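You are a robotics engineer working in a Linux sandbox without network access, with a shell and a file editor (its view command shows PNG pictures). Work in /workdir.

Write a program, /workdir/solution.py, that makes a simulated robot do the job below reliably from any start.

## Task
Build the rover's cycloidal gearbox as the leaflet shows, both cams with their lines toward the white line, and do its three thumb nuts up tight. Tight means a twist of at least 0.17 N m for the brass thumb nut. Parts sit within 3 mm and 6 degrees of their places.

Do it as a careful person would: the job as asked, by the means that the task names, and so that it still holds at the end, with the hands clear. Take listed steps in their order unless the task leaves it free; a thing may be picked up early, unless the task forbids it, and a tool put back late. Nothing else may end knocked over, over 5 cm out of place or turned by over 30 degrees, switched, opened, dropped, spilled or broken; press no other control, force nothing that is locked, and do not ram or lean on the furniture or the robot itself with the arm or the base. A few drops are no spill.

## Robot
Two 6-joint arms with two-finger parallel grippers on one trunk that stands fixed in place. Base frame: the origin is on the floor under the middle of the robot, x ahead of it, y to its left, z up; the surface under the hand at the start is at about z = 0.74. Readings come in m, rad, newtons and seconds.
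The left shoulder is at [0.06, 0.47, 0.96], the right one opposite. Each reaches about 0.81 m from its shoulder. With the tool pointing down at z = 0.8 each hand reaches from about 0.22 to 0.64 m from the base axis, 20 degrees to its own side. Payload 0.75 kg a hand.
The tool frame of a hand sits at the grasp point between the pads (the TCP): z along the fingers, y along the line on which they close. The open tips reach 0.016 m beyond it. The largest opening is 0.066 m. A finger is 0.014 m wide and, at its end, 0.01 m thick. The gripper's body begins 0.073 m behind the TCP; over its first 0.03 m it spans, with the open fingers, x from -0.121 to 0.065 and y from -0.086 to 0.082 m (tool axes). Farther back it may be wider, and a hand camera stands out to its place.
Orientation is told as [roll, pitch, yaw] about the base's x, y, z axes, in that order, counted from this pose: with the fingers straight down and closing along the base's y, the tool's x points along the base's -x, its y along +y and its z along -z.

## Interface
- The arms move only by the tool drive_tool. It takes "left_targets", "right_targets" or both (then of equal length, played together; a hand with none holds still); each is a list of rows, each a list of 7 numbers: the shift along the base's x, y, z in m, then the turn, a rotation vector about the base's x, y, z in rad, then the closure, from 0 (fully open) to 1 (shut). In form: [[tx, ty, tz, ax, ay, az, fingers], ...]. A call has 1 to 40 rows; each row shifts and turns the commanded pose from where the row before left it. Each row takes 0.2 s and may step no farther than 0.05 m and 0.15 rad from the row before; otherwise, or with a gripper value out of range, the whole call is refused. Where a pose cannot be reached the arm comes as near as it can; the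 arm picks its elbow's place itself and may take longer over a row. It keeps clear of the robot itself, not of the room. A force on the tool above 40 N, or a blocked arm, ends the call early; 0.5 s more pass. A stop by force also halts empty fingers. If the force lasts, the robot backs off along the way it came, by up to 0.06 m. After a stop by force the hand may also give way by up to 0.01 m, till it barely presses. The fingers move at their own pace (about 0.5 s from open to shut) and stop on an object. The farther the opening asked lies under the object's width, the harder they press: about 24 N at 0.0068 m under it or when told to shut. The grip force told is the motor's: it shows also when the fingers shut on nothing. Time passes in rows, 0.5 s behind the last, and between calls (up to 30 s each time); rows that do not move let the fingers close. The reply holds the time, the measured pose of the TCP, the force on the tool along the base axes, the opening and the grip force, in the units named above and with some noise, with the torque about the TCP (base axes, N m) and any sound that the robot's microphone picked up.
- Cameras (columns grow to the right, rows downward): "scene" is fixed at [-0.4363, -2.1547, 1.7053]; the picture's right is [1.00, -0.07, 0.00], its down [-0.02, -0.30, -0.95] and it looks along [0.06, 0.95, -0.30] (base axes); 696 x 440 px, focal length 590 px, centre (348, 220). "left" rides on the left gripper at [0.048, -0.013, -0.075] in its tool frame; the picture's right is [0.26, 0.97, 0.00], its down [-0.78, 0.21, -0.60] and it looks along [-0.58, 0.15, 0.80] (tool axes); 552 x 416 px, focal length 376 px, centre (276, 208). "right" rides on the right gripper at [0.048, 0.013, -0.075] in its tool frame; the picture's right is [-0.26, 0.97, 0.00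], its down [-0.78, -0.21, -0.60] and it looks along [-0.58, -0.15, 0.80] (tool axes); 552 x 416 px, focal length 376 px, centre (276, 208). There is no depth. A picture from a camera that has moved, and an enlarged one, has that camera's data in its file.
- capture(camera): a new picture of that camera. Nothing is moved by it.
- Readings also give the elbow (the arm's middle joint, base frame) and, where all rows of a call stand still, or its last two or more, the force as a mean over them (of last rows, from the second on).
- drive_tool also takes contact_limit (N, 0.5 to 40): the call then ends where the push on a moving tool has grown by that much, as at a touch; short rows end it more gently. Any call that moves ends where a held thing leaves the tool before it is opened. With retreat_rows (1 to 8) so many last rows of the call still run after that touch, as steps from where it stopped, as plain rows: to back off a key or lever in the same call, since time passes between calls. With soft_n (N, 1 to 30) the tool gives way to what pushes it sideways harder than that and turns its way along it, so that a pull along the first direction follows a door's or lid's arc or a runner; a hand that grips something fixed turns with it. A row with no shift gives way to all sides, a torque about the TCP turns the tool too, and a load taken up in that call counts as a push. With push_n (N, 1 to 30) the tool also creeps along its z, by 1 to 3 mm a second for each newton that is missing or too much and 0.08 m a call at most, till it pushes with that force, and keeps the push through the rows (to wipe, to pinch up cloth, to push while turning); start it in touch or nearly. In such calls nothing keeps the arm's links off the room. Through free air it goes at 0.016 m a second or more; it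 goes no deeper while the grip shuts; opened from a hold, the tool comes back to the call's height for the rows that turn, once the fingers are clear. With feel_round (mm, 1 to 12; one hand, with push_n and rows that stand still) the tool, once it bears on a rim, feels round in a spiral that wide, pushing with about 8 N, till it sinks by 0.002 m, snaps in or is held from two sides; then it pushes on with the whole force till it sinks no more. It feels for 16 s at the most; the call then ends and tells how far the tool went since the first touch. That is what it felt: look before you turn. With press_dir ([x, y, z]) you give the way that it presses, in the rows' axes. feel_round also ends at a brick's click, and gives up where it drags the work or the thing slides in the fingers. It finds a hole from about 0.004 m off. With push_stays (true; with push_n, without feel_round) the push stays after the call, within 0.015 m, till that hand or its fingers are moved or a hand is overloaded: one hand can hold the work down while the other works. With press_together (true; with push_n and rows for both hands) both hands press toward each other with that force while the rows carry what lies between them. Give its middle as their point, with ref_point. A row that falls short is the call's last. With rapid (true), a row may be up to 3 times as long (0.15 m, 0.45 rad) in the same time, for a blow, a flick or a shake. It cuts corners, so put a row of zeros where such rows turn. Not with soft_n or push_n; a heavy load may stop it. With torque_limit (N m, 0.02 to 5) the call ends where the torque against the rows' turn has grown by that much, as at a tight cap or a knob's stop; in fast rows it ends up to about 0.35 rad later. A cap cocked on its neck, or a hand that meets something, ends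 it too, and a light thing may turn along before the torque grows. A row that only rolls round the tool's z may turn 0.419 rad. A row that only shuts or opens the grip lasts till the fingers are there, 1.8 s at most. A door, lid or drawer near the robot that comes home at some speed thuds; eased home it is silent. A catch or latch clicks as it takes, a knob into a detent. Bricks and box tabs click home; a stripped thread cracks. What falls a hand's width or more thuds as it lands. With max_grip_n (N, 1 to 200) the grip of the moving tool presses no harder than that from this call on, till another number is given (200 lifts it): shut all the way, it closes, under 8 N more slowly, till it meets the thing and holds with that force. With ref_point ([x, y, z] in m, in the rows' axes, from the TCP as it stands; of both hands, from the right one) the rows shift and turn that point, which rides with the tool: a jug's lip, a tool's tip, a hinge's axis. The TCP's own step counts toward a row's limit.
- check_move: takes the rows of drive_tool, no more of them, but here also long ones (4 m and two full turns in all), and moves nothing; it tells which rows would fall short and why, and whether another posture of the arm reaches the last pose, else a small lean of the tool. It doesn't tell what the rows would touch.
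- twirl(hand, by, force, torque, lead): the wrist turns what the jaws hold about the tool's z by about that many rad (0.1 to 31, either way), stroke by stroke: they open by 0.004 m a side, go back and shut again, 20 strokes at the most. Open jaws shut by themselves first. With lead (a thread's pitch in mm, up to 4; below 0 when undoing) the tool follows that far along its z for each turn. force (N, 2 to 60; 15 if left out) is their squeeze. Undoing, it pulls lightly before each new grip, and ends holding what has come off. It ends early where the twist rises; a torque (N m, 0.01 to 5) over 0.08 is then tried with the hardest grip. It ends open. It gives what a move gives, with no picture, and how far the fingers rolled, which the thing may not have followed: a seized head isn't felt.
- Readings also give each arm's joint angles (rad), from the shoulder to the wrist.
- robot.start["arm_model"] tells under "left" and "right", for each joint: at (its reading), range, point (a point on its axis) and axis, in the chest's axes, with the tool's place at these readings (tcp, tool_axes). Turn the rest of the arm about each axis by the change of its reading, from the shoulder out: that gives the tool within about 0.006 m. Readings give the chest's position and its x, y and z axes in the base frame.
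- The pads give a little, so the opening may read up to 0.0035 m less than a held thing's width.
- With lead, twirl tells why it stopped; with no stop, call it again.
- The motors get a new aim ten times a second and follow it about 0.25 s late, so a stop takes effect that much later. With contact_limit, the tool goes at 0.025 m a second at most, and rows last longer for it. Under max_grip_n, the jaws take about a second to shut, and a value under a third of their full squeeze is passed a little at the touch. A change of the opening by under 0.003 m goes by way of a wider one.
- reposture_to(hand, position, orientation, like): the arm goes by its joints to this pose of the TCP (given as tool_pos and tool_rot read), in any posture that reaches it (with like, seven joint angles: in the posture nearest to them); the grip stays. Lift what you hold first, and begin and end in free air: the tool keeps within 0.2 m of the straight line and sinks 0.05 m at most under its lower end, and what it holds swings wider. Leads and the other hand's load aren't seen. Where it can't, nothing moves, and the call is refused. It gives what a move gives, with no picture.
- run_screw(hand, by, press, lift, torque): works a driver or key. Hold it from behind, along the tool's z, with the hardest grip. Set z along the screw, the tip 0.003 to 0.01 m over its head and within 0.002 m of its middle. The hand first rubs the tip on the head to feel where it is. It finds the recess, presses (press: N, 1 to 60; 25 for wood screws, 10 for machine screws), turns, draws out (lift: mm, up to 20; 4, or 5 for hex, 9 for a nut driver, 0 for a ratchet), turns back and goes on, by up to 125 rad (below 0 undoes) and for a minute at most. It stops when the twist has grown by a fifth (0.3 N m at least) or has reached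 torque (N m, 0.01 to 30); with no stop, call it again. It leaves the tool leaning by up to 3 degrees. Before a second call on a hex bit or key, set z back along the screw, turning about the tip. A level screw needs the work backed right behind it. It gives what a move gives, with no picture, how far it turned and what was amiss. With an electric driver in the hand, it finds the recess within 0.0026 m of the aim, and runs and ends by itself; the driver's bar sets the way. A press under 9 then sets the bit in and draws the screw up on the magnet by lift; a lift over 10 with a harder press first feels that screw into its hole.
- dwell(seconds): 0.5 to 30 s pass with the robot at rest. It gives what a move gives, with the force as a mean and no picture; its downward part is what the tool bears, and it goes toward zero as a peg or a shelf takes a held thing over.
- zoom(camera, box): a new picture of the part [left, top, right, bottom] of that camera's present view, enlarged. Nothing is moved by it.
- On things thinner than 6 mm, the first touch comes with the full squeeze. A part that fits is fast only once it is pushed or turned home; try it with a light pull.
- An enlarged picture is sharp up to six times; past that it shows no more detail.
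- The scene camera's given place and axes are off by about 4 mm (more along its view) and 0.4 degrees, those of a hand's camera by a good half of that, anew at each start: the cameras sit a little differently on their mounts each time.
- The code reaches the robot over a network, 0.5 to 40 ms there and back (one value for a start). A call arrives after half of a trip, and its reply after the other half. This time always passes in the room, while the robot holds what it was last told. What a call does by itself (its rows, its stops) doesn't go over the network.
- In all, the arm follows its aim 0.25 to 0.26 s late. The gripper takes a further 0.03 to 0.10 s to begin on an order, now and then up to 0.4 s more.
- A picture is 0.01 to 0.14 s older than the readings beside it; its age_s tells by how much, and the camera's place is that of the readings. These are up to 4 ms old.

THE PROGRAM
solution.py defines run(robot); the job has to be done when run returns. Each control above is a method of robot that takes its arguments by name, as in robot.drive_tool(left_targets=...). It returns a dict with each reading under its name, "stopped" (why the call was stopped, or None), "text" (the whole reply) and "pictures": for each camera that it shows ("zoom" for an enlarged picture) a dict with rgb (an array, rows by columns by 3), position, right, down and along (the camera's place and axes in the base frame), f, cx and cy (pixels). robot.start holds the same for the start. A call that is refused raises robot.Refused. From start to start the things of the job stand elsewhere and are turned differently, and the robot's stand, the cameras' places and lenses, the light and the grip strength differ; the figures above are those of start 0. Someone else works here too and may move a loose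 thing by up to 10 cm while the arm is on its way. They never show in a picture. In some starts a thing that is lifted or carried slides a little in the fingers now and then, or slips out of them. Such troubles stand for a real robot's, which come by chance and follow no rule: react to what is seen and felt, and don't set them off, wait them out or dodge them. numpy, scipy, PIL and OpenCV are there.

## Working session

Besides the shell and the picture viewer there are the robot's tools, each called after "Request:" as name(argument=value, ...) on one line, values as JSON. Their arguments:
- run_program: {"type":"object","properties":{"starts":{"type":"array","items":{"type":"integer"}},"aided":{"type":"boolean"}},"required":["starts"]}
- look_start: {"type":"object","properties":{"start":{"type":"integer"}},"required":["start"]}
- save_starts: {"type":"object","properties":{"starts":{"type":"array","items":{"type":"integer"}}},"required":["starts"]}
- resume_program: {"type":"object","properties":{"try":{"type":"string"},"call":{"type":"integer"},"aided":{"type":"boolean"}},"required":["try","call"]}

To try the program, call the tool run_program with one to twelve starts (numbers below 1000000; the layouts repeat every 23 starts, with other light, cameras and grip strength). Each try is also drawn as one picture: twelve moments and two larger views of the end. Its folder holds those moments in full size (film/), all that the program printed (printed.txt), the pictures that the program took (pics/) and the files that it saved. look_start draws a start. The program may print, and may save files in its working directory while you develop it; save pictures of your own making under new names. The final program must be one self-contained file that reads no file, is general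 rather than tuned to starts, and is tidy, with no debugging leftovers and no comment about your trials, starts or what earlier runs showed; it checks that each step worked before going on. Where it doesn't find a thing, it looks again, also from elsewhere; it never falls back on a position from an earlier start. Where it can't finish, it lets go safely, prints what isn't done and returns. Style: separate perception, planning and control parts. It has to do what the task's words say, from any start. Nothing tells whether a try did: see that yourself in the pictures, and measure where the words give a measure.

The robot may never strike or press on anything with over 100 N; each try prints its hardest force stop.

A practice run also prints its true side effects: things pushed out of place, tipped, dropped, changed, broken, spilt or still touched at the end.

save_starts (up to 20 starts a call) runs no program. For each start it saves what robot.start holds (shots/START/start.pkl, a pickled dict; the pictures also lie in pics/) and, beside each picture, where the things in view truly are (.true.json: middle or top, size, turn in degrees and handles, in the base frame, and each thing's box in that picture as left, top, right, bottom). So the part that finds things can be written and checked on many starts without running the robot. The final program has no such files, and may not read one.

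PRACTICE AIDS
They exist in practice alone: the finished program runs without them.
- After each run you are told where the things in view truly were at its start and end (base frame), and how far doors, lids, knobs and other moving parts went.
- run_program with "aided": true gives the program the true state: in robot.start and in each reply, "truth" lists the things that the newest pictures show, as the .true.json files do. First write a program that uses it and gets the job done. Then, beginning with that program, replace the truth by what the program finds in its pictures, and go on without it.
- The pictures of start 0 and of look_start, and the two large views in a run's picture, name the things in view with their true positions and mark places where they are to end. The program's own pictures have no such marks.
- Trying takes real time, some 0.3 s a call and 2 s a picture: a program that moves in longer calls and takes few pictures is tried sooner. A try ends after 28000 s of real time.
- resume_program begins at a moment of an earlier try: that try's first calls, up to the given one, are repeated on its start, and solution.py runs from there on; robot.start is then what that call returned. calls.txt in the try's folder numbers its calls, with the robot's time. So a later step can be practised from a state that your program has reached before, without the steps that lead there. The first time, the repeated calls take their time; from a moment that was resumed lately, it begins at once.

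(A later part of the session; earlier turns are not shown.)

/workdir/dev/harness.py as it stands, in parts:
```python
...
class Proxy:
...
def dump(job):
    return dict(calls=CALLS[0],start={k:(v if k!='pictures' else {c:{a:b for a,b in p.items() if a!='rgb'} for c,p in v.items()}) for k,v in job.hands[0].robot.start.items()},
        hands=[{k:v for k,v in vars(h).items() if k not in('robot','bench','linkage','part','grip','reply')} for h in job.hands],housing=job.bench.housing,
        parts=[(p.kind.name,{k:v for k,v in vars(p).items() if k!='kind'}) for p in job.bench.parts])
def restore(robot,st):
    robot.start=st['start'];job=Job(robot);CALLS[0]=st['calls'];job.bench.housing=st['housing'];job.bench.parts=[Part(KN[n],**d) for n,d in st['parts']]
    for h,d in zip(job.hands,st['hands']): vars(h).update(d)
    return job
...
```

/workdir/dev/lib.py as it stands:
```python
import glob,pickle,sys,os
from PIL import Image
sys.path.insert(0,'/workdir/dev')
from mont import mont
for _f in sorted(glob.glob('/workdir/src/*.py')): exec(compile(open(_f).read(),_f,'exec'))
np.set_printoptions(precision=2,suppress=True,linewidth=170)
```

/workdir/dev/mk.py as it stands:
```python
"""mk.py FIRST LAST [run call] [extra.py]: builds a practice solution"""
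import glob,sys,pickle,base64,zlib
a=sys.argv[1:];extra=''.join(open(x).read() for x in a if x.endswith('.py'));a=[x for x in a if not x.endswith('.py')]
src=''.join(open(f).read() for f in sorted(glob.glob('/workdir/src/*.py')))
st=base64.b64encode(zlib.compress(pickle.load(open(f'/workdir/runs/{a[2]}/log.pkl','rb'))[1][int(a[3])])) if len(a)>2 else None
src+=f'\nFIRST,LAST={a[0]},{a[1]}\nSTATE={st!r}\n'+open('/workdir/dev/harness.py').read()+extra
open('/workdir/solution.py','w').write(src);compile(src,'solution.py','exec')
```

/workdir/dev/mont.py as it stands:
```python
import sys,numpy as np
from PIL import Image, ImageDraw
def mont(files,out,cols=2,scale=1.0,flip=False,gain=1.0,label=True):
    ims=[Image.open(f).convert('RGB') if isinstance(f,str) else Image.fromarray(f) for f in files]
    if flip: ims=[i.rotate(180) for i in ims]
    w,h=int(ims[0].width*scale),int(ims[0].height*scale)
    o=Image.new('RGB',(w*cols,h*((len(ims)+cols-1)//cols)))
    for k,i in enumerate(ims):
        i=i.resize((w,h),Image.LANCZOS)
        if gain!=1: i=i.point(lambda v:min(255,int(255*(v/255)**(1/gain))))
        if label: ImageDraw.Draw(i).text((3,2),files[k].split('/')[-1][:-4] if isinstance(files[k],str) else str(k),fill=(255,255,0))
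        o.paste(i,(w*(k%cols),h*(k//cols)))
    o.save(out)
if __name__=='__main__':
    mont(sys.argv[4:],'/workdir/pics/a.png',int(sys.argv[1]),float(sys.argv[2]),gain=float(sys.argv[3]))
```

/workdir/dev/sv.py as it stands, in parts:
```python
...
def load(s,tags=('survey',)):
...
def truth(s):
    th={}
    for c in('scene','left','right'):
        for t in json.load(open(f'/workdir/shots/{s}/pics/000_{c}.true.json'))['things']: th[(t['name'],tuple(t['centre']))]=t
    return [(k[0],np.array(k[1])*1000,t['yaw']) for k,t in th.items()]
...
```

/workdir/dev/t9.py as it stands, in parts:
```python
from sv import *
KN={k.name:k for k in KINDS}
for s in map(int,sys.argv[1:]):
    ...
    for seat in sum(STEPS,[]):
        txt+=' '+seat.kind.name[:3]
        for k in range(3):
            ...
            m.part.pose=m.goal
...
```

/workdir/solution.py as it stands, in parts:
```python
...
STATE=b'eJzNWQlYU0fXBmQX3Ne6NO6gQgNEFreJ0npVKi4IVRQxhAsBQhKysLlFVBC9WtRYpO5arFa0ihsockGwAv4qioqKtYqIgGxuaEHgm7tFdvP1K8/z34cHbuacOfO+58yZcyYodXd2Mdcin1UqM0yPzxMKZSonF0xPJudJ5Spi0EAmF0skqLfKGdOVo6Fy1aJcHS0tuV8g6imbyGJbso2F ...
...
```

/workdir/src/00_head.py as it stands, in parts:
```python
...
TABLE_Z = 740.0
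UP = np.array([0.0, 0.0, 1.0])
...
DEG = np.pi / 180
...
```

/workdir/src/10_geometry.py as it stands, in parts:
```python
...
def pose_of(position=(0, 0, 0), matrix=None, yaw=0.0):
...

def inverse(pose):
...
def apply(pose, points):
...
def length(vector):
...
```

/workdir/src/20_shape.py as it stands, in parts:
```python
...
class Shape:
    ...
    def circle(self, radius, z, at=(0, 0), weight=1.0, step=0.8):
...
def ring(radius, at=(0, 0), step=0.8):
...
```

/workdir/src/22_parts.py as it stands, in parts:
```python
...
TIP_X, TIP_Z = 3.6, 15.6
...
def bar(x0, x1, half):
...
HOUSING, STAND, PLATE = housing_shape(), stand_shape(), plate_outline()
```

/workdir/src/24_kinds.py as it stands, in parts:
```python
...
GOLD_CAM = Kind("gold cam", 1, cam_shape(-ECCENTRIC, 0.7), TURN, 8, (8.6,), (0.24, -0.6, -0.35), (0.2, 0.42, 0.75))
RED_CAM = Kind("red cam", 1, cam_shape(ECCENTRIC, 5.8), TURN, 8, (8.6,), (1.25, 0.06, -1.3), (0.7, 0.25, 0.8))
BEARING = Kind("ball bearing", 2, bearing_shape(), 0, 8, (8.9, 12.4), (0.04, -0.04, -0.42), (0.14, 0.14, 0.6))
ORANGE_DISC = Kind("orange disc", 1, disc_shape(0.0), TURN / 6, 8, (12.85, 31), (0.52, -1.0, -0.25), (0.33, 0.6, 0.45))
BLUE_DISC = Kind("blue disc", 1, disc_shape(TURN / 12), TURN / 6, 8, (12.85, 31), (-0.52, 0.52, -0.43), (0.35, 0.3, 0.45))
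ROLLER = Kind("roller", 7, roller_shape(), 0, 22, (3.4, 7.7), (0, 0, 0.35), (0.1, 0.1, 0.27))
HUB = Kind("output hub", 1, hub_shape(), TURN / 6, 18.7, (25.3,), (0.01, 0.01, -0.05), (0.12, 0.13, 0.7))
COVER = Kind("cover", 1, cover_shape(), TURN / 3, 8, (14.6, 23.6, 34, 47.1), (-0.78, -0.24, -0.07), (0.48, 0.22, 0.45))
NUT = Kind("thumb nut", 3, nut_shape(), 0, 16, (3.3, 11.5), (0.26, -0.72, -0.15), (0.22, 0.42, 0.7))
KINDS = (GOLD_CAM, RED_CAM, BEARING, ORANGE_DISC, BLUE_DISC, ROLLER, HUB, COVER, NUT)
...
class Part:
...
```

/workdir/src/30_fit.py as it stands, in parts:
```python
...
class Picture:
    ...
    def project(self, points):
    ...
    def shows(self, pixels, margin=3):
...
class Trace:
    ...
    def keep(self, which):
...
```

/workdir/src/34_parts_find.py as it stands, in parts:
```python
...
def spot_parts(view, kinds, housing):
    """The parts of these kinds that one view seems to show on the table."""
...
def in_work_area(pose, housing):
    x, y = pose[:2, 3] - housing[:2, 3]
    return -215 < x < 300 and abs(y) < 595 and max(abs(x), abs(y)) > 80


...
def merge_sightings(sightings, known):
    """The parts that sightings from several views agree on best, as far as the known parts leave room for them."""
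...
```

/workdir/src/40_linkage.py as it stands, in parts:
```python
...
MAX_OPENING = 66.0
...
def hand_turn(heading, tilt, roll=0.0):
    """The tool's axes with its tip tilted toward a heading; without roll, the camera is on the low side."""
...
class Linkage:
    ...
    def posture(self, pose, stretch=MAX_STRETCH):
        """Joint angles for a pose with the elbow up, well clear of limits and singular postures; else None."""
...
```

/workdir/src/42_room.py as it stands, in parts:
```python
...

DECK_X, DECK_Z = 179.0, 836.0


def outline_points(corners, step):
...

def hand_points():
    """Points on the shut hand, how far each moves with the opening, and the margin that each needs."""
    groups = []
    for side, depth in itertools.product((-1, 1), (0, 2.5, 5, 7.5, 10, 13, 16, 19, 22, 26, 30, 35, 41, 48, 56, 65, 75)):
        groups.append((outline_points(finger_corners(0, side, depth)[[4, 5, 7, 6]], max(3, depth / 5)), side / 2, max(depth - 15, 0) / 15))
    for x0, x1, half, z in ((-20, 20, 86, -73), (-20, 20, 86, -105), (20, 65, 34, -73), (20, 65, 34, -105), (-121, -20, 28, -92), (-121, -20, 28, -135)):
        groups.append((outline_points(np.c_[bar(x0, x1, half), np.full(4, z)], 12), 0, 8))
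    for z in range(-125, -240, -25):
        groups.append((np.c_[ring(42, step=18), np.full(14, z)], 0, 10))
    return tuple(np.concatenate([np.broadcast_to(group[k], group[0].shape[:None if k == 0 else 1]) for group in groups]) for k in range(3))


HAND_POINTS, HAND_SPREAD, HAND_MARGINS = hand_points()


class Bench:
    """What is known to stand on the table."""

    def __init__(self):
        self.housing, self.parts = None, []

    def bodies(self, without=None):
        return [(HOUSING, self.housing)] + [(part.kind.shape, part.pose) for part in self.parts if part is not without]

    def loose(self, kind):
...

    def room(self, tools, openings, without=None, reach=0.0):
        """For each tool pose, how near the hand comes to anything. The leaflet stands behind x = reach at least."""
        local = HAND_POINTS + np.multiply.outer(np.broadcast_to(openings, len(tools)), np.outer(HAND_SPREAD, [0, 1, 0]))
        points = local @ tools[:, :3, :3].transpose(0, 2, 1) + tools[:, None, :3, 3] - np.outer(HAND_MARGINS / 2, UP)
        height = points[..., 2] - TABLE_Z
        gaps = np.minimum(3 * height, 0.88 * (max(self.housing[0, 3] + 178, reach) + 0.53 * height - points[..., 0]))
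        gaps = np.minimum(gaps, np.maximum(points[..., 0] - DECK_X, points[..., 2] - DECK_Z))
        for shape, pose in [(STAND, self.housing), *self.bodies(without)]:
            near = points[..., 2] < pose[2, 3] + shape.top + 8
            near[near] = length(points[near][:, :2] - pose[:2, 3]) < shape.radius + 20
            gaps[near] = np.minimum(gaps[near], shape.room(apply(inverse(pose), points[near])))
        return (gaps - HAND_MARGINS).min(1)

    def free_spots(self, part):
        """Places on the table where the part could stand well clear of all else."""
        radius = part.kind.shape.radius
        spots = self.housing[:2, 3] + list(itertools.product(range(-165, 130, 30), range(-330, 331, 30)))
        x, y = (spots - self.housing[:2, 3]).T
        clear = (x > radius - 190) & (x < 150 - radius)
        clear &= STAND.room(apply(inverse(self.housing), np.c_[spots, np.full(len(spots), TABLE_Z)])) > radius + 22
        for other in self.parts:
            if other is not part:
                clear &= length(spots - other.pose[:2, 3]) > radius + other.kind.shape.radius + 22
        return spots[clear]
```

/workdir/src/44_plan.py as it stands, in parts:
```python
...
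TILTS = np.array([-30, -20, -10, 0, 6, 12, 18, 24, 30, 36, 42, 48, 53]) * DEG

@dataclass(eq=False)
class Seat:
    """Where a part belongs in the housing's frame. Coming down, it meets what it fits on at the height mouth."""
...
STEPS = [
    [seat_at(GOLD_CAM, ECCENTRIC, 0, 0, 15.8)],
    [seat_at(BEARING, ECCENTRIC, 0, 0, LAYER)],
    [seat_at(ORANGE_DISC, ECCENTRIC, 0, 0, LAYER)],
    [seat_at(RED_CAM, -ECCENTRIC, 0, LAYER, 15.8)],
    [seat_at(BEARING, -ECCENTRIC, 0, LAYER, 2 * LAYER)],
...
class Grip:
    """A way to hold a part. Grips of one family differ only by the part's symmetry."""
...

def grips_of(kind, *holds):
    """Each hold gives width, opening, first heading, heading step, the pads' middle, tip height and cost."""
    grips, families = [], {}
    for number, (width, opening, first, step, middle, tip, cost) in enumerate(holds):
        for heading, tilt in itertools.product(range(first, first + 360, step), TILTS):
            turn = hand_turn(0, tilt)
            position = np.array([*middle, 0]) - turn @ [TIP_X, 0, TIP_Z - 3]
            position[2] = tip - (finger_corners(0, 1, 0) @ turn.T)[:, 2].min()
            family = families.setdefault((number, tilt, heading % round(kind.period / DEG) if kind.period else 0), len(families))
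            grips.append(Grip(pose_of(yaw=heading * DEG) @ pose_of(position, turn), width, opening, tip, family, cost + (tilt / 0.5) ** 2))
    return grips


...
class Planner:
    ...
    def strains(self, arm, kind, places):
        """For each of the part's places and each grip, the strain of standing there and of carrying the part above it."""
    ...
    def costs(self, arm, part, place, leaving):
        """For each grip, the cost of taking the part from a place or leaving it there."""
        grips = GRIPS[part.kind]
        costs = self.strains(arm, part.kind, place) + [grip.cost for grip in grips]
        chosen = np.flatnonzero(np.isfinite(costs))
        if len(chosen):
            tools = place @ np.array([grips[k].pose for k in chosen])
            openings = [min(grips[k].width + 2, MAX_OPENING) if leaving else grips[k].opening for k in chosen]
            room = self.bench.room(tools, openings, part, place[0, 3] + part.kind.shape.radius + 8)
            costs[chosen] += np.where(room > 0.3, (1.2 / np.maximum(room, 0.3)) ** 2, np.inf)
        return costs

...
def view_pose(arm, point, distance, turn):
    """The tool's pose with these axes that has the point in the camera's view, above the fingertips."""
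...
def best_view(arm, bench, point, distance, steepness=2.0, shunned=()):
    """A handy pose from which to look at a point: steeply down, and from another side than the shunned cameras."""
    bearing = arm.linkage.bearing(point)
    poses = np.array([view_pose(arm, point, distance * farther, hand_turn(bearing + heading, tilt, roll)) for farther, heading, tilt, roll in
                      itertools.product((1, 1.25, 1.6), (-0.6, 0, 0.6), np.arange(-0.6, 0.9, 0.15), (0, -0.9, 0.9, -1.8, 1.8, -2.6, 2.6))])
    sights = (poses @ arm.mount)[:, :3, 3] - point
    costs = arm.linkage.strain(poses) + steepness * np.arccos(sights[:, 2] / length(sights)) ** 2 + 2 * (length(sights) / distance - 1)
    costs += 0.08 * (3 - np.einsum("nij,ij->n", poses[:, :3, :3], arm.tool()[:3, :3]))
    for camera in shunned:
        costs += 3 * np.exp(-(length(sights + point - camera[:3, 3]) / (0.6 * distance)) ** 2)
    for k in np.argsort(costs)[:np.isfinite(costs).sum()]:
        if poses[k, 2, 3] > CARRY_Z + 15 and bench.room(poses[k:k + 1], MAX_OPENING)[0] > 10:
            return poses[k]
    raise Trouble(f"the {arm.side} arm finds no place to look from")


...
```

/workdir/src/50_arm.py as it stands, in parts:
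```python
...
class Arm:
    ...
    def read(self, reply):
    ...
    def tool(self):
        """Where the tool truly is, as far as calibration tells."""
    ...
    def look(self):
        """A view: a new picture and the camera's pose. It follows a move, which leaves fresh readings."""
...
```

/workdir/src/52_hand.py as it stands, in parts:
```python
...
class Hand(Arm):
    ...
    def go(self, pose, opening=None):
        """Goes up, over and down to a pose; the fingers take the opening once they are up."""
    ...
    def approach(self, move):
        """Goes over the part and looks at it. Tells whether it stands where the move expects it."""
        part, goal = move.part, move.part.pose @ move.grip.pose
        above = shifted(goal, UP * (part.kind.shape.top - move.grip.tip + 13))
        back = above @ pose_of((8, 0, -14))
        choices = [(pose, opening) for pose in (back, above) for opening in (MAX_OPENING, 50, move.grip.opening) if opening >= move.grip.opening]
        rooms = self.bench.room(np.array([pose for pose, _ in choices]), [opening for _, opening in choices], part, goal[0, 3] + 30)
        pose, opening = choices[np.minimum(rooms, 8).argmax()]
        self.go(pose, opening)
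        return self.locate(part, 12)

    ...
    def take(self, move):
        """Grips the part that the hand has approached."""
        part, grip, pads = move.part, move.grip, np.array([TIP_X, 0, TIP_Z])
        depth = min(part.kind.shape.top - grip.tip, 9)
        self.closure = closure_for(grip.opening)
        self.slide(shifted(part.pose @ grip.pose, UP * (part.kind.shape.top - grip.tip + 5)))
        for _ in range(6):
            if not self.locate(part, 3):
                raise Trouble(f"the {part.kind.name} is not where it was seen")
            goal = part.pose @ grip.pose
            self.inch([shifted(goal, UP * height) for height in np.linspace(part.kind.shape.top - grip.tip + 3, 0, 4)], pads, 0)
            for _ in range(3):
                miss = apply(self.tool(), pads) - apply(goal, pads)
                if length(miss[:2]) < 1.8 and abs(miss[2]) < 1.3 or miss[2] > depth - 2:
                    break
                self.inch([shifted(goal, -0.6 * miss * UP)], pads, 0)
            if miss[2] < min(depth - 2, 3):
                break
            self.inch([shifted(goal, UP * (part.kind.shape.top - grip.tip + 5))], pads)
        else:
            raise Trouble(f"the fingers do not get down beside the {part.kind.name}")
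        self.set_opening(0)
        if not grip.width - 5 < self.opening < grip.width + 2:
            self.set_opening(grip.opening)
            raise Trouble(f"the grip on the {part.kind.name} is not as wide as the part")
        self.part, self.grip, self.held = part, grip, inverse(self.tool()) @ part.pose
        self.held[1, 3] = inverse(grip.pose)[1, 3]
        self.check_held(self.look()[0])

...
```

```bash
cd /workdir
python - <<'E'
import re
p='src/42_room.py';s=open(p).read()
a=s.index('def hand_points');b=s.index('HAND_POINTS, HAND_SPREAD')
s=s[:a]+'''def hand_points():
    """Points on the shut hand, how far each moves with the opening, and the margin that each needs."""
    groups = []
    for side in (-1, 1):
        groups.append((np.array([(x, side * 5, FINGER_END) for x in (-3.5, 0, 3.5)]), side / 2, 0))
        for depth in (0, 3, 6, 9, 12, 16, 20, 24, 29, 34, 40, 47, 55, 65, 75):
            x0, x1, thick = (-PAD_HALF, PAD_HALF, 10) if depth < 34 else (min(-15, -0.35 * depth), 9 + 0.2 * depth, max(25, 0.46 * depth))
            corners = np.c_[bar(x0, x1, thick / 2) + (0, side * thick / 2), np.full(4, FINGER_END - depth)]
            groups.append((outline_points(corners, max(3.6, depth / 6)), side / 2, max(depth - 35, 0) / 10))
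    for x0, x1, half, z in ((-20, 20, 86, -73), (-20, 20, 86, -105), (20, 65, 34, -73), (20, 65, 34, -105), (-121, -20, 28, -92), (-121, -20, 28, -135)):
        groups.append((outline_points(np.c_[bar(x0, x1, half), np.full(4, z)], 12), 0, 8))
    for z in range(-125, -240, -25):
        groups.append((np.c_[ring(42, step=18), np.full(14, z)], 0, 10))
    return tuple(np.concatenate([np.broadcast_to(group[k], group[0].shape[:None if k == 0 else 1]) for group in groups]) for k in range(3))


'''+s[b:]
s=s.replace('DECK_X, DECK_Z = 179.0, 836.0','DECK_X, DECK_Z = 179.0, 836.0\nPAD_HALF, FINGER_END = 7.0, 16.0')
open(p,'w').write(s)
p='src/44_plan.py';s=open(p).read()
a=s.index('def grips_of');b=s.index('@dataclass(eq=False)\nclass Move')
s=s[:a]+'''def pad_place(tilt, tip, top):
    """The tilted tool's position at which the pads end at the height tip and their part under top is centred on the origin."""
    pad = np.array([(x, 0, FINGER_END - depth) for x in np.linspace(-PAD_HALF, PAD_HALF, 29) for depth in np.arange(0, 30, 0.5)])
    pad = pad @ hand_turn(0, tilt).T
    lift = tip - pad[:, 2].min()
    return np.array([-pad[pad[:, 2] + lift < top, 0].mean(), 0, lift])


def grips_of(kind, *holds):
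    """Each hold gives width, opening, first heading, heading step, the pads' middle, tip height and cost."""
    grips, families = [], {}
    for (number, (width, opening, first, step, middle, tip, cost)), tilt in itertools.product(enumerate(holds), TILTS):
        pose = pose_of(pad_place(tilt, tip, kind.shape.top - 0.7) + (middle, 0, 0), hand_turn(0, tilt))
        for heading in range(first, first + 360, step):
            family = families.setdefault((number, tilt, heading % round(kind.period / DEG) if kind.period else 0), len(families))
            grips.append(Grip(pose_of(yaw=heading * DEG) @ pose, width, opening, tip, family, cost + (tilt / 0.5) ** 2))
    return grips


def disc_holds(valley):
    """A disc is held across two lobes, either straight opposite or beside a valley."""
    opposite = [(64.2, MAX_OPENING, valley, 60, middle, 1.2, 1.0 + 0.03 * middle ** 2) for middle in (-4, 0, 4)]
    return opposite + [(58.2, MAX_OPENING, valley + 30, 60, middle, 1.2, 0.01 * (abs(middle) - 10) ** 2) for middle in (-13, -10, -7, 0, 7, 10, 13)]


GRIPS = {kind: grips_of(kind, *holds) for kind, holds in {
    GOLD_CAM: [(17.2, 26, 0, 15, 0, 1.2, 0)],
    RED_CAM: [(17.2, 26, 0, 15, 0, 1.2, 0)],
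    BEARING: [(25.1, 34, 0, 15, 0, 1.2, 0)],
    ORANGE_DISC: disc_holds(0),
    BLUE_DISC: disc_holds(30),
    ROLLER: [(16.0, 25, 0, 15, 0, 12.5, 0)],
    HUB: [(18.9, 29, 0, 60, 0, 32, 0)],
    COVER: [(18.0, 28, first, 120, middle, 1.2, 0) for first, middle in ((0, 57), (180, -57))],
    NUT: [(24.4, 34, 0, 15, 0, 6.0, 0)],
}.items()}


'''+s[b:]
open(p,'w').write(s)
p='src/52_hand.py';s=open(p).read()
s=s.replace("np.array([TIP_X, 0, TIP_Z])","UP * FINGER_END")
open(p,'w').write(s)
E
cd dev; python - <<'E'
import pickle,numpy as np
for s in (0,2,3,5,6,7,8,9,10,11):
    parts,H=pickle.load(open(f'lay{s}.pkl','rb'));print(s,H[:3,3].round(),parts[0][1][2,3],len(parts),end=' | ')
E
(python t9.py 0 2 3 5 6 > /tmp/a.txt & python t9.py 7 8 9 10 11 > /tmp/b.txt; wait; cat /tmp/a.txt /tmp/b.txt)
```

```text
0 [450. -45. 800.] 740.0 18 | 2 [397. -94. 800.] 740.0 18 | 3 [ 499. -106.  800.] 740.0 18 | 5 [453.  -6. 800.] 740.0 18 | 6 [401.   1. 800.] 740.0 18 | 7 [402. -98. 800.] 740.0 18 | 8 [453. -52. 800.] 740.0 18 | 9 [498.  51. 800.] 740.0 18 | 10 [497.   4. 800.] 740.0 18 | 11 [451.  49. 800.] 740.0 18 | 0 [450. -50.] 37s  gol:l0/1.9>r6/0.3 bal:r6/0.3 ora:l36/3.6w58>r6/0.5w58 red:r6/0.4 bal:r6/0.3 blu:r6/0.3w58 rol:r18/1.0 rol:r24/2.0 rol:l18/1.7 rol:l24/2.7 rol:l12/1.1 rol:l30/2.6 rol:l24/2.6 out:l24/1.7 cov:r0/0.1w18 thu:r6/0.1 thu:l18/1.0 thu:l42/8.8>r0/0.0
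2 [400. -90.] 58s  gol:l18/2.2>r0/0.2 bal:r0/0.2 ora:l0/4.3w58>r18/2.7d2w58 red:r0/0.3 bal:l24/2.0 blu:r0/0.3w58 rol:r0/0.1 rol:r18/1.9 rol:l24/2.3 rol:l0/2.3>r12/0.8 rol:l12/1.3 rol:l0/1.8>r0/0.2 rol:l0/1.7>r0/0.2 out:r12/0.4 cov:r0/0.1w18 thu:r6/0.2 thu:r6/0.4 thu:r24/1.6
3 [ 500. -110.] 51s  gol:l0/1.9>r6/0.3 bal:r0/0.3 ora:l12/3.1w58>r12/1.3d2w58 red:r6/0.3 bal:l30/2.9>r6/0.3 blu:r6/0.3w58 rol:r12/0.6 rol:r30/2.7 rol:l0/2.4>r12/0.9 rol!! rol:l0/2.7>r6/1.2 rol:l6/2.1>r6/0.5 rol:l48/4.3>r0/0.2 out:r6/0.1 cov:r0/0.1w18 thu:r6/0.1 thu:r30/2.7 thu:r12/1.8
5 [450. -10.] 29s  gol:l12/0.8 bal:r12/0.6 ora:l36/5.4w64>r12/1.5d2w58 red:r12/0.8 bal:l12/0.7 blu!! rol:r6/0.3 rol:l12/1.4 rol:l12/0.9 rol:l18/2.2 rol:l6/0.9 rol:l24/1.9 rol:l12/1.7 out:l18/0.9 cov:r6/0.3w18 thu:r6/0.3 thu:l12/0.4 thu:r30/2.4
6 [400.   0.] 21s  gol:l6/0.5 bal:l6/0.4 ora:l6/0.7w58 red:r6/0.6 bal:l6/0.3 blu:r6/0.3w58 rol:l12/0.7 rol:l6/0.9 rol:l6/0.9 rol:l12/1.0 rol:l6/0.9 rol:l12/0.7 rol:l6/0.6 out:l30/2.7 cov:r0/0.2w18 thu:r6/0.1 thu:l0/0.1 thu:l0/0.0
7 [ 400. -100.] 60s  gol:l18/2.2>r0/0.2 bal:r0/0.2 ora:l0/2.0w58>r0/0.3w58 red:r0/0.2 bal:l24/2.0 blu:r6/0.6w58 rol:r12/0.6 rol:r24/2.2 rol:l24/3.0 rol:l0/2.3>r12/0.8 rol:l18/1.4 rol:l0/1.7>r0/0.2 rol:l0/1.7>r0/0.2 out:r24/1.6 cov:r0/0.1w18 thu:r0/0.0 thu:r12/0.4 thu:r0/0.3
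8 [450. -50.] 47s  gol:r6/0.3 bal:l24/2.0 ora!! red:r6/0.4 bal:l0/1.9>r6/0.3 blu:r6/0.4w58 rol:r30/2.5 rol:l0/3.0>r12/1.5 rol:l18/1.8 rol:l24/3.3>r12/1.2 rol:l12/1.2 rol:l0/2.4>r6/0.9 rol:l24/2.9 out:l30/2.5 cov:r0/0.1w18 thu:r0/0.1 thu:l18/1.0 thu:r12/0.4
9 [500.  50.] 38s  gol:l12/0.7 bal:l18/1.1 ora:l6/3.1d4w58 red:r-20/2.8>l12/0.6 bal:r30/2.8 blu:r0/2.9w58>l18/1.3w58 rol:l18/1.3 rol:l12/1.4 rol:l12/0.9 rol:l-20/1.6 rol:l6/0.9 rol:l-20/1.6 rol:l12/1.4 out:l12/0.5 cov:r0/3.3w18>l24/1.8w18 thu:l24/1.8 thu:l6/0.4 thu:l6/0.1
10 [500.   0.] 34s  gol:l18/1.4 bal:r18/1.3 ora:l24/7.3w58>r24/5.0d2w58 red:r0/2.8>l18/1.2 bal:l30/2.7 blu:r24/2.1w58 rol:r18/1.1 rol:l-20/2.6 rol:l12/1.2 rol:l24/2.7 rol:l12/1.1 rol:l30/2.6 rol:l18/2.1 out:r48/5.5>l-20/1.5 cov:r18/1.2w18 thu:r18/1.0 thu:r36/3.7 thu:r12/0.6
11 [450.  50.] 29s  gol:l6/0.4 bal:l12/0.6 ora:l0/0.4w58 red:r0/1.9>l6/0.3 bal:r24/1.7 blu:l18/1.3w58 rol:l12/0.6 rol:l6/0.9 rol:l6/0.9 rol:l12/0.9 rol:l6/0.9 rol:l12/0.7 rol!! out:l-20/1.6 cov:r24/2.1w18 thu:r18/0.9 thu:l0/0.1 thu:l0/0.0
```

```bash
cd /workdir/dev; python - <<'E'
import pickle,numpy as np
for s in (0,2,3,5,6,7,8,9,10,11):
    parts,H=pickle.load(open(f'lay{s}.pkl','rb'));H[2,3]=796;pickle.dump((parts,H),open(f'lay{s}.pkl','wb'))
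E
cat > t12.py <<'E'
from sv import *
KN={k.name:k for k in KINDS}
for s,kind in ((3,ROLLER),(5,BLUE_DISC),(8,ORANGE_DISC),(11,ROLLER)):
    _,_,arms=load(s,());parts,H=pickle.load(open(f'lay{s}.pkl','rb'));b=Bench();b.housing=H;b.parts=[Part(KN[n],P) for n,P in parts];pl=Planner(list(arms.values()),b)
    order=[x[0].kind for x in STEPS];b.parts=[p for p in b.parts if p.kind not in order[:order.index(kind)]]
    lf=[t for t in truth(s) if 'leaflet' in t[0]]
    for p in b.loose(kind):
        if min(pl.costs(a,p,p.pose,False).min() for a in arms.values())<6: continue
        print(s,H[:2,3].round(),p.kind.name,p.pose[:2,3].round(),lf,[(q.kind.name,q.pose[:2,3].round()) for q in b.parts if q is not p and length(q.pose[:2,3]-p.pose[:2,3])<90])
        for a in arms.values():
            st=pl.strains(a,kind,p.pose);ch=np.flatnonzero(np.isfinite(st));G=GRIPS[kind]
            if not len(ch): print(' ',a.side,'no reach; dist',length(p.pose[:3,3]-a.linkage.shoulder).round());continue
            T=p.pose@np.array([G[k].pose for k in ch]);op=[G[k].opening for k in ch];r=b.room(T,op,p,p.pose[0,3]+kind.shape.radius+8)
            print(' ',a.side,len(ch),'best room',np.sort(r)[-3:],'tilts',sorted({int(round(-np.arcsin(G[k].pose[2,0])/DEG)) for k in ch}))
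            k=r.argmax();loc=HAND_POINTS+op[k]*np.outer(HAND_SPREAD,[0,1,0]);pts=apply(T[k],loc)
            gs={'stand':STAND.room(apply(inverse(H),pts)),'house':HOUSING.room(apply(inverse(H),pts)),'leaf':0.88*(max(H[0,3]+178,p.pose[0,3]+kind.shape.radius+8)+0.53*(pts[:,2]-740)-pts[:,0]),'deck':np.maximum(pts[:,0]-DECK_X,pts[:,2]-DECK_Z),'table':3*(pts[:,2]-740)}
            print('   tilt',round(-np.arcsin(G[ch[k]].pose[2,0])/DEG),{n:((g-HAND_MARGINS).min().round(1),loc[(g-HAND_MARGINS).argmin()].round().tolist()) for n,g in gs.items() if (g-HAND_MARGINS).min()<5})
E
python t12.py | sed 's/np.float64//g;s/array//g'
```

```text
3 [ 499. -106.] roller [601. -49.] [] []
  left no reach; dist 782.0
  right 13 best room [-8.   -8.   -6.27] tilts [30, 36, 42, 48]
   tilt 30 {'house': ((-4.2), [20.0, 52.0, -73.0])}
5 [453.  -6.] blue disc [592.  45.] [('gearbox leaflet', ([766., -61., 873.]), -83.0)] []
  left 43 best room [-3.84 -3.16 -2.38] tilts [-30, 30, 36, 42, 48]
   tilt 42 {'house': ((-2.0), [-10.0, -86.0, -73.0]), 'table': ((3.6), [7.0, -43.0, 16.0])}
  right 2 best room [-8. -8.] tilts [48]
   tilt 48 {'stand': ((-8.0), [65.0, 34.0, -105.0]), 'house': ((-8.0), [20.0, 40.0, -73.0]), 'table': ((3.6), [7.0, -43.0, 16.0])}
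8 [453. -52.] orange disc [593. -73.] [] []
  left no reach; dist 792.0
  right 64 best room [-1.38 -0.79 -0.79] tilts [-30, 24, 30, 36, 42, 48, 53]
   tilt 30 {'house': ((2.4), [10.0, 86.0, -73.0]), 'leaf': ((1.1), [20.0, -86.0, -73.0]), 'table': ((3.6), [7.0, -43.0, 16.0])}
11 [451.  49.] roller [490. -46.] [] [('thumb nut', ([ 493., -124.]))]
  left 20 best room [-7.75 -7.29 -6.27] tilts [-30, 30, 36, 42, 48, 53]
   tilt 30 {'stand': ((-0.5), [17.0, -12.0, -24.0]), 'house': ((-6.0), [65.0, 34.0, -73.0])}
  right 68 best room [0. 0. 0.] tilts [-30, -20, -10, 12, 18, 24, 30, 36, 42, 48, 53]
   tilt -30 {'stand': ((0.0), [-4.0, -18.0, 16.0])}
```

```bash
cd /workdir; cat > dev/x8.py <<'E'
def run(robot):
    robot=Proxy(robot)
    job=restore(robot,pickle.loads(zlib.decompress(base64.b64decode(STATE))))
    l,r=job.hands;out=[]
    l.go(pose_of((330,330,1000),hand_turn(-1.2,1.0)))
    T=pose_of((400,-90,950),hand_turn(0.5,0));r.go(T,40)
    l.go(pose_of((345,170,985),hand_turn(-1.35,1.0,0)))
    for roll in (0,1.57,2.6,-1.57):
        r.go(pose_of((400,-90,950),hand_turn(0.3,0,roll)))
        v=l.look();out.append((v[0].rgb,v[0].f,v[0].centre,v[1],r.tool(),r.opening))
    pickle.dump(out,open('hand.pkl','wb'))
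E
python dev/mk.py 0 0 019_start6 83 dev/x8.py
cd dev; python - <<'E'
from sv import *
for s in (0,2,3,5,6,7,8,9,10,11):
    parts,H=pickle.load(open(f'lay{s}.pkl','rb'));lf=[t for t in truth(s) if 'leaflet' in t[0]]
    rel=np.array([P[:2,3]-H[:2,3] for n,P in parts]);print(s,H[:2,3].round(),[( (t[1][:2]-H[:2,3]).round(),t[2]) for t in lf],'xmax',rel[:,0].max().round(),'near',[(n[:4],tuple(r.round().astype(int).tolist())) for (n,P),r in zip(parts,rel) if abs(r).max()<135])
E
```

```text
0 [450. -45.] [] xmax 199.0 near [('thum', (-123, -74)), ('roll', (-76, 125)), ('ball', (-118, -26))]
2 [397. -94.] [] xmax 271.0 near [('gold', (121, 113)), ('thum', (135, -46)), ('red ', (72, -120)), ('roll', (115, 44)), ('roll', (-111, -44))]
3 [ 499. -106.] [] xmax 177.0 near [('roll', (102, 57)), ('roll', (-61, 123)), ('thum', (1, -112))]
5 [453.  -6.] [(array([313., -55.]), -83.0)] xmax 163.0 near [('thum', (-89, -127)), ('thum', (-3, 133)), ('ball', (-130, -23))]
6 [401.   1.] [(array([295.,  -6.]), -94.0)] xmax 145.0 near [('gold', (88, 132)), ('outp', (133, 43)), ('thum', (-122, 52)), ('thum', (-114, -91))]
7 [402. -98.] [] xmax 146.0 near [('thum', (-110, 66))]
8 [453. -52.] [] xmax 140.0 near [('thum', (-91, 124)), ('red ', (-130, -78)), ('thum', (126, -118)), ('gold', (-129, -134)), ('roll', (117, 105))]
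9 [498.  51.] [] xmax 110.0 near [('thum', (-122, 68)), ('ball', (-120, -130))]
10 [497.   4.] [] xmax 174.0 near [('thum', (-113, -48)), ('ball', (-130, -128)), ('roll', (66, 115)), ('roll', (-87, 81))]
11 [451.  49.] [] xmax 139.0 near [('blue', (-103, -129)), ('ball', (114, -127)), ('outp', (133, 63)), ('roll', (39, -95)), ('roll', (-134, 57))]
```

Request:
resume_program(try="019_start6", call=83)

```text
start 6: the program crashed; ended at 159 s after 2 calls; force stops 0; side effects: none; picture: runs/022_start6/film.png
truly, at the start (base frame, m): ball bearing middle [0.382, 0.226, 0.744], turned 31.0 degrees; orange lobed disc middle [0.236, -0.019, 0.744], turned 8.0 degrees; red cam middle [0.235, -0.152, 0.744], turned -43.0 degrees; ball bearing middle [0.351, 0.173, 0.744], turned -103.0 degrees; blue lobed disc middle [0.479, -0.147, 0.744], turned -53.0 degrees; white roller middle [0.268, 0.318, 0.751], turned -163.0 degrees; white roller middle [0.397, 0.274, 0.751], turned 4.0 degrees; white roller middle [0.513, 0.293, 0.751], turned 148.0 degrees; white roller middle [0.387, 0.363, 0.751], turned -27.0 degrees; output hub middle [0.533, 0.044, 0.763], turned -148.0 degrees; green gearbox cover middle [0.395, -0.323, 0.744], turned -25.0 degrees; brass thumb nut middle [0.278, 0.052, 0.748], turned -142.0 degrees; brass thumb nut middle [0.332, 0.291, 0.748], turned -104.0 degrees; brass thumb nut middle [0.285, -0.091, 0.748], turned -63.0 degrees; gearbox leaflet middle [0.696, -0.005, 0.873], turned -94.0 degrees
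truly, at the end (base frame, m): ball bearing middle [0.382, 0.226, 0.744], turned 31.0 degrees; blue lobed disc middle [0.479, -0.147, 0.744], turned -53.0 degrees; white roller middle [0.397, 0.274, 0.751], turned 4.0 degrees; white roller middle [0.387, 0.363, 0.751], turned -27.0 degrees; output hub middle [0.533, 0.044, 0.763], turned -148.0 degrees; green gearbox cover middle [0.395, -0.323, 0.744], turned -25.0 degrees; brass thumb nut middle [0.332, 0.291, 0.748], turned -104.0 degrees; gearbox leaflet middle [0.696, -0.005, 0.873], turned -94.0 degrees
Traceback (most recent call last):
  File "solution.py", line 1661, in run
    l.go(pose_of((345,170,985),hand_turn(-1.35,1.0,0)))
    ~~~~^^^^^^^^^^^^^^^^^^^^^^^^^^^^^^^^^^^^^^^^^^^^^^^
  File "solution.py", line 1363, in go
    self.travel(over, before, [pose] if over[2, 3] > pose[2, 3] + 1 else [])
    ~~~~~~~~~~~^^^^^^^^^^^^^^^^^^^^^^^^^^^^^^^^^^^^^^^^^^^^^^^^^^^^^^^^^^^^^
  File "solution.py", line 1302, in travel
    path += self.arc(pose, path[-1])
            ~~~~~~~~^^^^^^^^^^^^^^^^
  File "solution.py", line 1284, in arc
    raise Trouble(f"the {self.side} arm cannot reach a pose")
<run_path>.Trouble: the left arm cannot reach a pose
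```

```bash
cd /workdir; cat > dev/x8.py <<'E'
def run(robot):
    robot=Proxy(robot)
    job=restore(robot,pickle.loads(zlib.decompress(base64.b64decode(STATE))))
    l,r=job.hands;out=[]
    r.go(pose_of((400,-90,950),hand_turn(0.5,0)),40)
    P=np.array([400,-90,1040.])
    C=[view_pose(l,P,330,hand_turn(h,t,ro)) for h in np.arange(-1.8,-0.5,0.1) for t in np.arange(0.3,1.6,0.05) for ro in (0,)]
    C=[c for c in C if l.linkage.posture(c) is not None]
    l.go(min(C,key=lambda c:abs((c@l.mount)[2,3]-1040)))
    for roll in (0,1.57,2.6,-1.57):
        r.go(pose_of((400,-90,950),hand_turn(0.3,0,roll)))
        v=l.look();out.append((v[0].rgb,v[0].f,v[0].centre,v[1],r.tool(),r.opening))
    pickle.dump(out,open('hand.pkl','wb'))
E
python dev/mk.py 0 0 019_start6 83 dev/x8.py; cd dev; python - <<'E'
from sv import *
_,_,arms=load(6,());l=arms['left'];P=np.array([400,-90,1040.])
C=[view_pose(l,P,330,hand_turn(h,t,ro)) for h in np.arange(-1.8,-0.5,0.1) for t in np.arange(0.3,1.6,0.05) for ro in (0,)]
C=[c for c in C if l.linkage.posture(c) is not None];c=min(C,key=lambda c:abs((c@l.mount)[2,3]-1040));print(len(C),c,(c@l.mount)[:3,3])
print([arms['right'].linkage.posture(pose_of((400,-90,950),hand_turn(0.3,0,roll))) is not None for roll in (0,1.57,2.6,-1.57)])
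E
```

```text
157 [[   0.09    0.97   -0.21  432.8 ]
 [   0.4    -0.23   -0.89  148.56]
 [  -0.91    0.     -0.41 1051.12]
 [   0.      0.      0.      1.  ]] [ 440.52  237.56 1037.92]
[True, True, True, True]
```

Request:
resume_program(try="019_start6", call=83)

```text
start 6: the program ran to its end; ended at 178 s after 10 calls; force stops 0; side effects: none; picture: runs/023_start6/film.png
truly, at the start (base frame, m): ball bearing middle [0.382, 0.226, 0.744], turned 31.0 degrees; orange lobed disc middle [0.236, -0.019, 0.744], turned 8.0 degrees; red cam middle [0.235, -0.152, 0.744], turned -43.0 degrees; ball bearing middle [0.351, 0.173, 0.744], turned -103.0 degrees; blue lobed disc middle [0.479, -0.147, 0.744], turned -53.0 degrees; white roller middle [0.268, 0.318, 0.751], turned -163.0 degrees; white roller middle [0.397, 0.274, 0.751], turned 4.0 degrees; white roller middle [0.513, 0.293, 0.751], turned 148.0 degrees; white roller middle [0.387, 0.363, 0.751], turned -27.0 degrees; output hub middle [0.533, 0.044, 0.763], turned -148.0 degrees; green gearbox cover middle [0.395, -0.323, 0.744], turned -25.0 degrees; brass thumb nut middle [0.278, 0.052, 0.748], turned -142.0 degrees; brass thumb nut middle [0.332, 0.291, 0.748], turned -104.0 degrees; brass thumb nut middle [0.285, -0.091, 0.748], turned -63.0 degrees; gearbox leaflet middle [0.696, -0.005, 0.873], turned -94.0 degrees
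truly, at the end (base frame, m): red cam middle [0.235, -0.152, 0.744], turned -43.0 degrees; blue lobed disc middle [0.479, -0.147, 0.744], turned -53.0 degrees; output hub middle [0.533, 0.044, 0.763], turned -148.0 degrees; green gearbox cover middle [0.395, -0.323, 0.744], turned -25.0 degrees; brass thumb nut middle [0.285, -0.091, 0.748], turned -63.0 degrees; gearbox leaflet middle [0.696, -0.005, 0.873], turned -94.0 degrees
```

```bash
cd /workdir/dev; python - <<'E'
from lib import *
out=pickle.load(open('/workdir/runs/023_start6/hand.pkl','rb'));ims=[]
for rgb,f,c,cam,T,op in out:
    im=cv2.resize((255*(rgb/255)**0.6).astype(np.uint8),None,fx=1.5,fy=1.5);P=apply(inverse(cam)@T,HAND_POINTS+op*np.outer(HAND_SPREAD,[0,1,0]));u=(P[:,:2]/P[:,2:]*f+c)*1.5
    for p in u.astype(int): cv2.circle(im,tuple(map(int,p)),1,(255,255,0),-1)
    ims.append(im[:480,150:700])
mont(ims,'/workdir/pics/a.png',2,label=False)
E
```

```text
(no output)
```

View /workdir/pics/a.png

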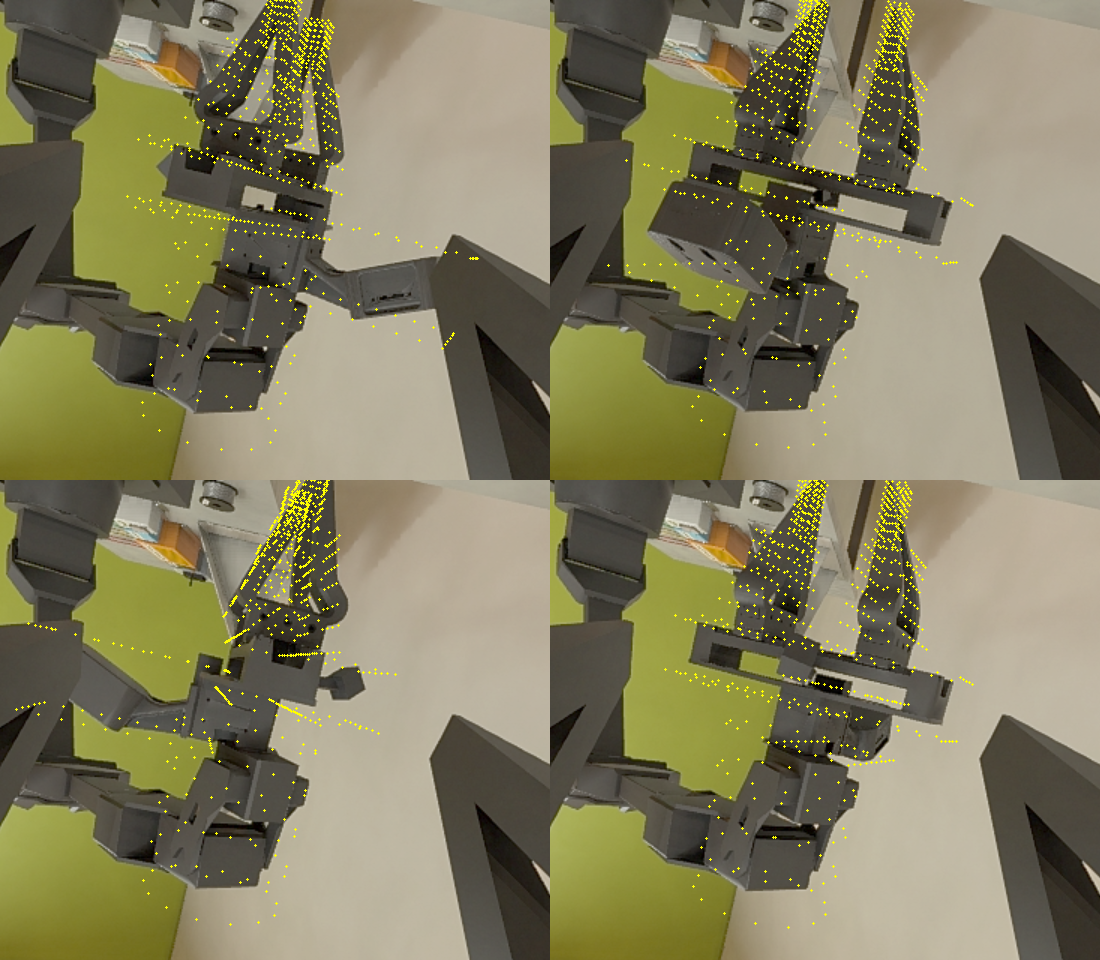

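```bash
cd /workdir/dev; python - <<'E'
from sv import *
ims=[]
for s in (11,3,8):
    v,H,_=load(s,('survey','cal','calib','housing'))
    H[2,3]=796
    sc=[]
    for p,c in v:
        u=p.project(apply(inverse(c)@H,[[90,25,-40.]]))[0];e=apply(inverse(H),c[:3,3]);sc.append((p.shows(u[None],90)[0]*(e[0]>60)/length(e-[90,25,0])))
    for k in np.argsort(sc)[::-1][:2]:
        p,c=v[k];im=(255*(p.rgb/255)**0.6).astype(np.uint8)
        for box,z in ((bar(-88,88,83),-46),(bar(0,116,22)+(0,25),-12)):
            for u in p.project(apply(inverse(c)@H,np.c_[outline_points(box,8),np.full(len(outline_points(box,8)),z)])).astype(int): cv2.circle(im,tuple(map(int,u)),1,(255,255,0),-1)
        ims.append(im)
mont(ims,'/workdir/pics/a.png',2,label=False)
E
```

```text
(no output)
```

View /workdir/pics/a.png

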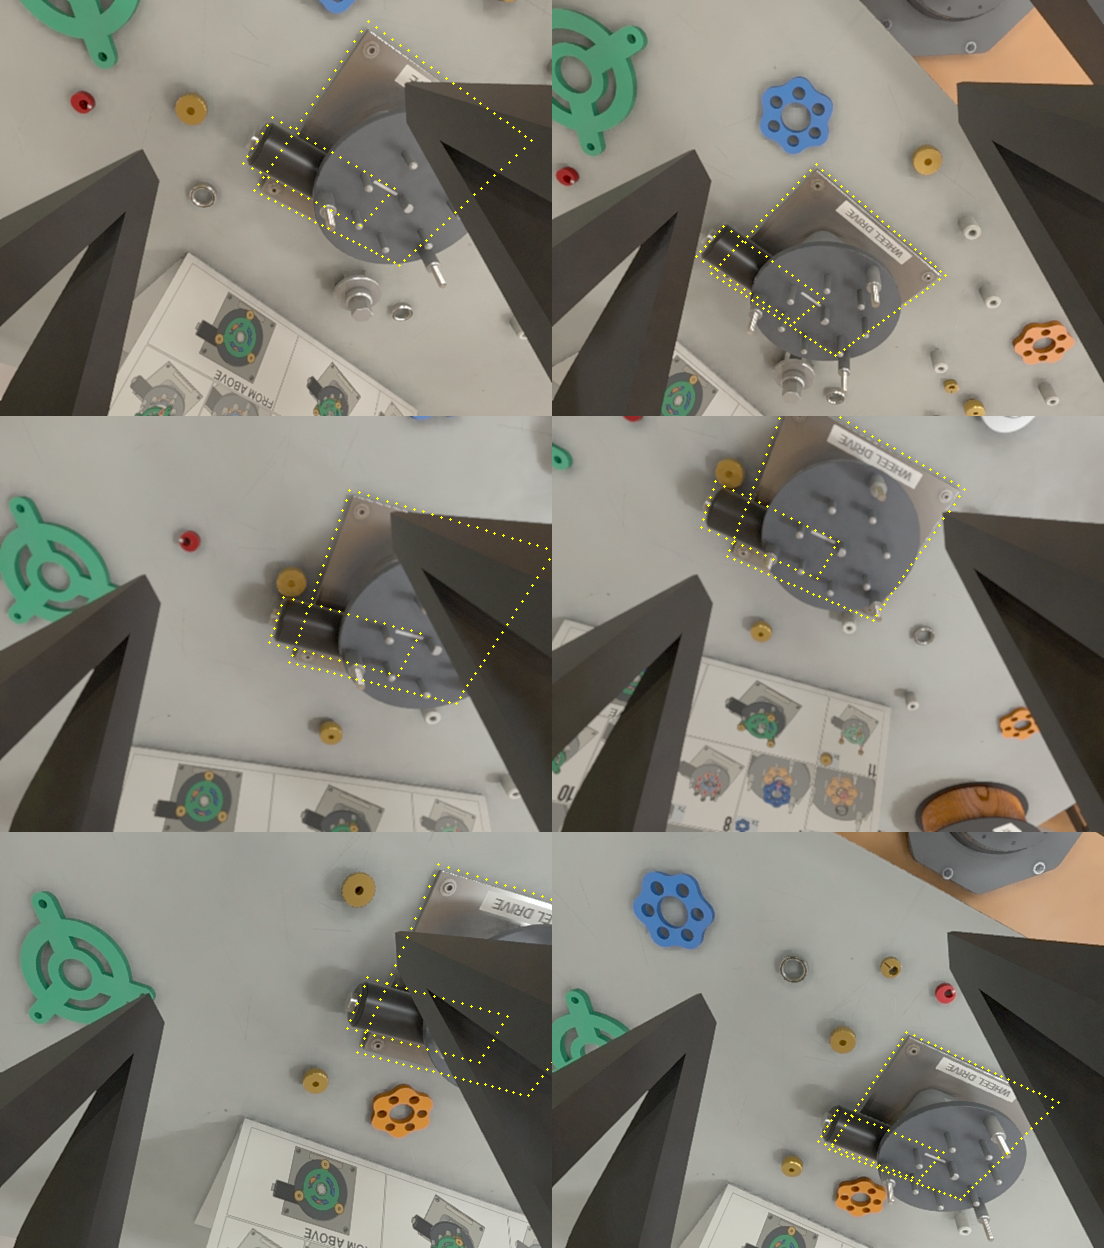

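```bash
cd /workdir; python - <<'E'
p='src/42_room.py';s=open(p).read()
a=s.index('def hand_points');b=s.index('class Bench')
s=s[:a]+'''def hand_points():
    """Points on the shut hand, how far each moves with the opening, and the gap that each should keep."""
    groups = []
    for side in (-1, 1):
        groups.append((np.array([(x, side * 5, FINGER_END) for x in (-3.5, 0, 3.5)]), side / 2, 1.2))
        for depth in (0, 3, 6, 9, 12, 16, 20, 24, 29, 34, 40, 47, 55, 65, 75, 85):
            x0, x1, thick = (-PAD_HALF, PAD_HALF, 10) if depth < 34 else (min(-15, -0.33 * depth), max(15, 0.28 * depth), max(25, 0.45 * depth))
            corners = np.c_[bar(x0, x1, thick / 2) + (0, side * thick / 2), np.full(4, FINGER_END - depth)]
            groups.append((outline_points(corners, max(3.6, depth / 9)), side / 2, max(1.2, depth / 16)))
    for x0, x1, half, z0, z1 in ((-19, 19, 77, -73, -98), (19, 62, 26, -70, -98), (-121, -40, 28, -90, -135), (-35, 35, 30, -115, -135)):
        groups += [(outline_points(np.c_[bar(x0, x1, half), np.full(4, z)], 9), 0, 6) for z in np.linspace(z0, z1, 3)]
    groups += [(np.c_[ring(42, step=18), np.full(14, z)], 0, 8) for z in range(-150, -240, -25)]
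    return tuple(np.concatenate([np.broadcast_to(group[k], group[0].shape[:None if k == 0 else 1]) for group in groups]) for k in range(3))


HAND_POINTS, HAND_SPREAD, HAND_GAPS = hand_points()


'''+s[b:]
a=s.index('    def room(');b=s.index('    def free_spots')
s=s[:a]+'''    def room(self, tools, openings, without=None, reach=0.0, slack=0.0):
        """For each tool pose, the least share that the hand keeps of the gaps it should keep, beyond some slack.

        The leaflet leans back from a line behind the housing, and stands behind x = reach at least."""
        local = HAND_POINTS + np.multiply.outer(np.broadcast_to(openings, len(tools)), np.outer(HAND_SPREAD, [0, 1, 0]))
        points = local @ tools[:, :3, :3].transpose(0, 2, 1) + tools[:, None, :3, 3] - np.outer((HAND_GAPS - 1.2) / 3, UP)
        height = points[..., 2] - TABLE_Z
        gaps = np.minimum(3 * height, 0.88 * (max(self.housing[0, 3] + 178, reach) + 0.53 * height - points[..., 0]))
        gaps = np.minimum(gaps, np.maximum(points[..., 0] - DECK_X, points[..., 2] - DECK_Z))
        for shape, pose in [(STAND, self.housing), *self.bodies(without)]:
            near = points[..., 2] < pose[2, 3] + shape.top + 8
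            near[near] = length(points[near][:, :2] - pose[:2, 3]) < shape.radius + 20
            gaps[near] = np.minimum(gaps[near], shape.room(apply(inverse(pose), points[near])))
        return ((gaps - slack) / HAND_GAPS).min(1)

'''+s[b:]
open(p,'w').write(s)
p='src/44_plan.py';s=open(p).read()
s=s.replace("np.where(room > 0.3, (1.2 / np.maximum(room, 0.3)) ** 2, np.inf)","np.where(room > 0.15, np.maximum(room, 0.15) ** -2, np.inf)")
s=s.replace("bench.room(poses[k:k + 1], MAX_OPENING)[0] > 10","bench.room(poses[k:k + 1], MAX_OPENING, slack=10)[0] > 1")
open(p,'w').write(s)
p='src/52_hand.py';s=open(p).read()
s=s.replace("part, goal[0, 3] + 30)\n        pose, opening = choices[np.minimum(rooms, 8).argmax()]","part, goal[0, 3] + 30, 6)\n        pose, opening = choices[np.minimum(rooms, 1).argmax()]")
open(p,'w').write(s)
p='src/34_parts_find.py';s=open(p).read()
s=s.replace("and max(abs(x), abs(y)) > 80","and STAND.room(apply(inverse(housing), pose[:3, 3])) > 3")
open(p,'w').write(s)
E
cd dev; cat > t13.py <<'E'
from sv import *
for s in map(int,sys.argv[1:]):
    v,H,_=load(s);parts=merge_sightings([p for w in v for p in spot_parts(w,KINDS,H)],[])
    old,_=pickle.load(open(f'lay{s}.pkl','rb'))
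    print(s,len(parts),'min score %.2f'%min(p.score for p in parts),'new',[(p.kind.name,p.pose[:2,3].round()) for p in parts if min(length(P[:2,3]-p.pose[:2,3]) for n,P in old)>12],flush=True)
    pickle.dump(([(p.kind.name,p.pose) for p in parts],H),open(f'lay{s}.pkl','wb'))
E
(python t13.py 0 2 3 5 6 > /tmp/a.txt & python t13.py 7 8 9 10 11 > /tmp/b.txt; wait; cat /tmp/a.txt /tmp/b.txt)
```

```text
0 18 min score 0.78 new []
2 18 min score 0.66 new []
3 18 min score 0.64 new [('thumb nut', array([ 754., -253.]))]
5 18 min score 0.78 new []
6 18 min score 0.68 new []
7 18 min score 0.82 new []
8 18 min score 0.68 new []
9 18 min score 0.81 new []
10 18 min score 0.74 new []
11 18 min score 0.69 new [('roller', array([325., 433.]))]
```

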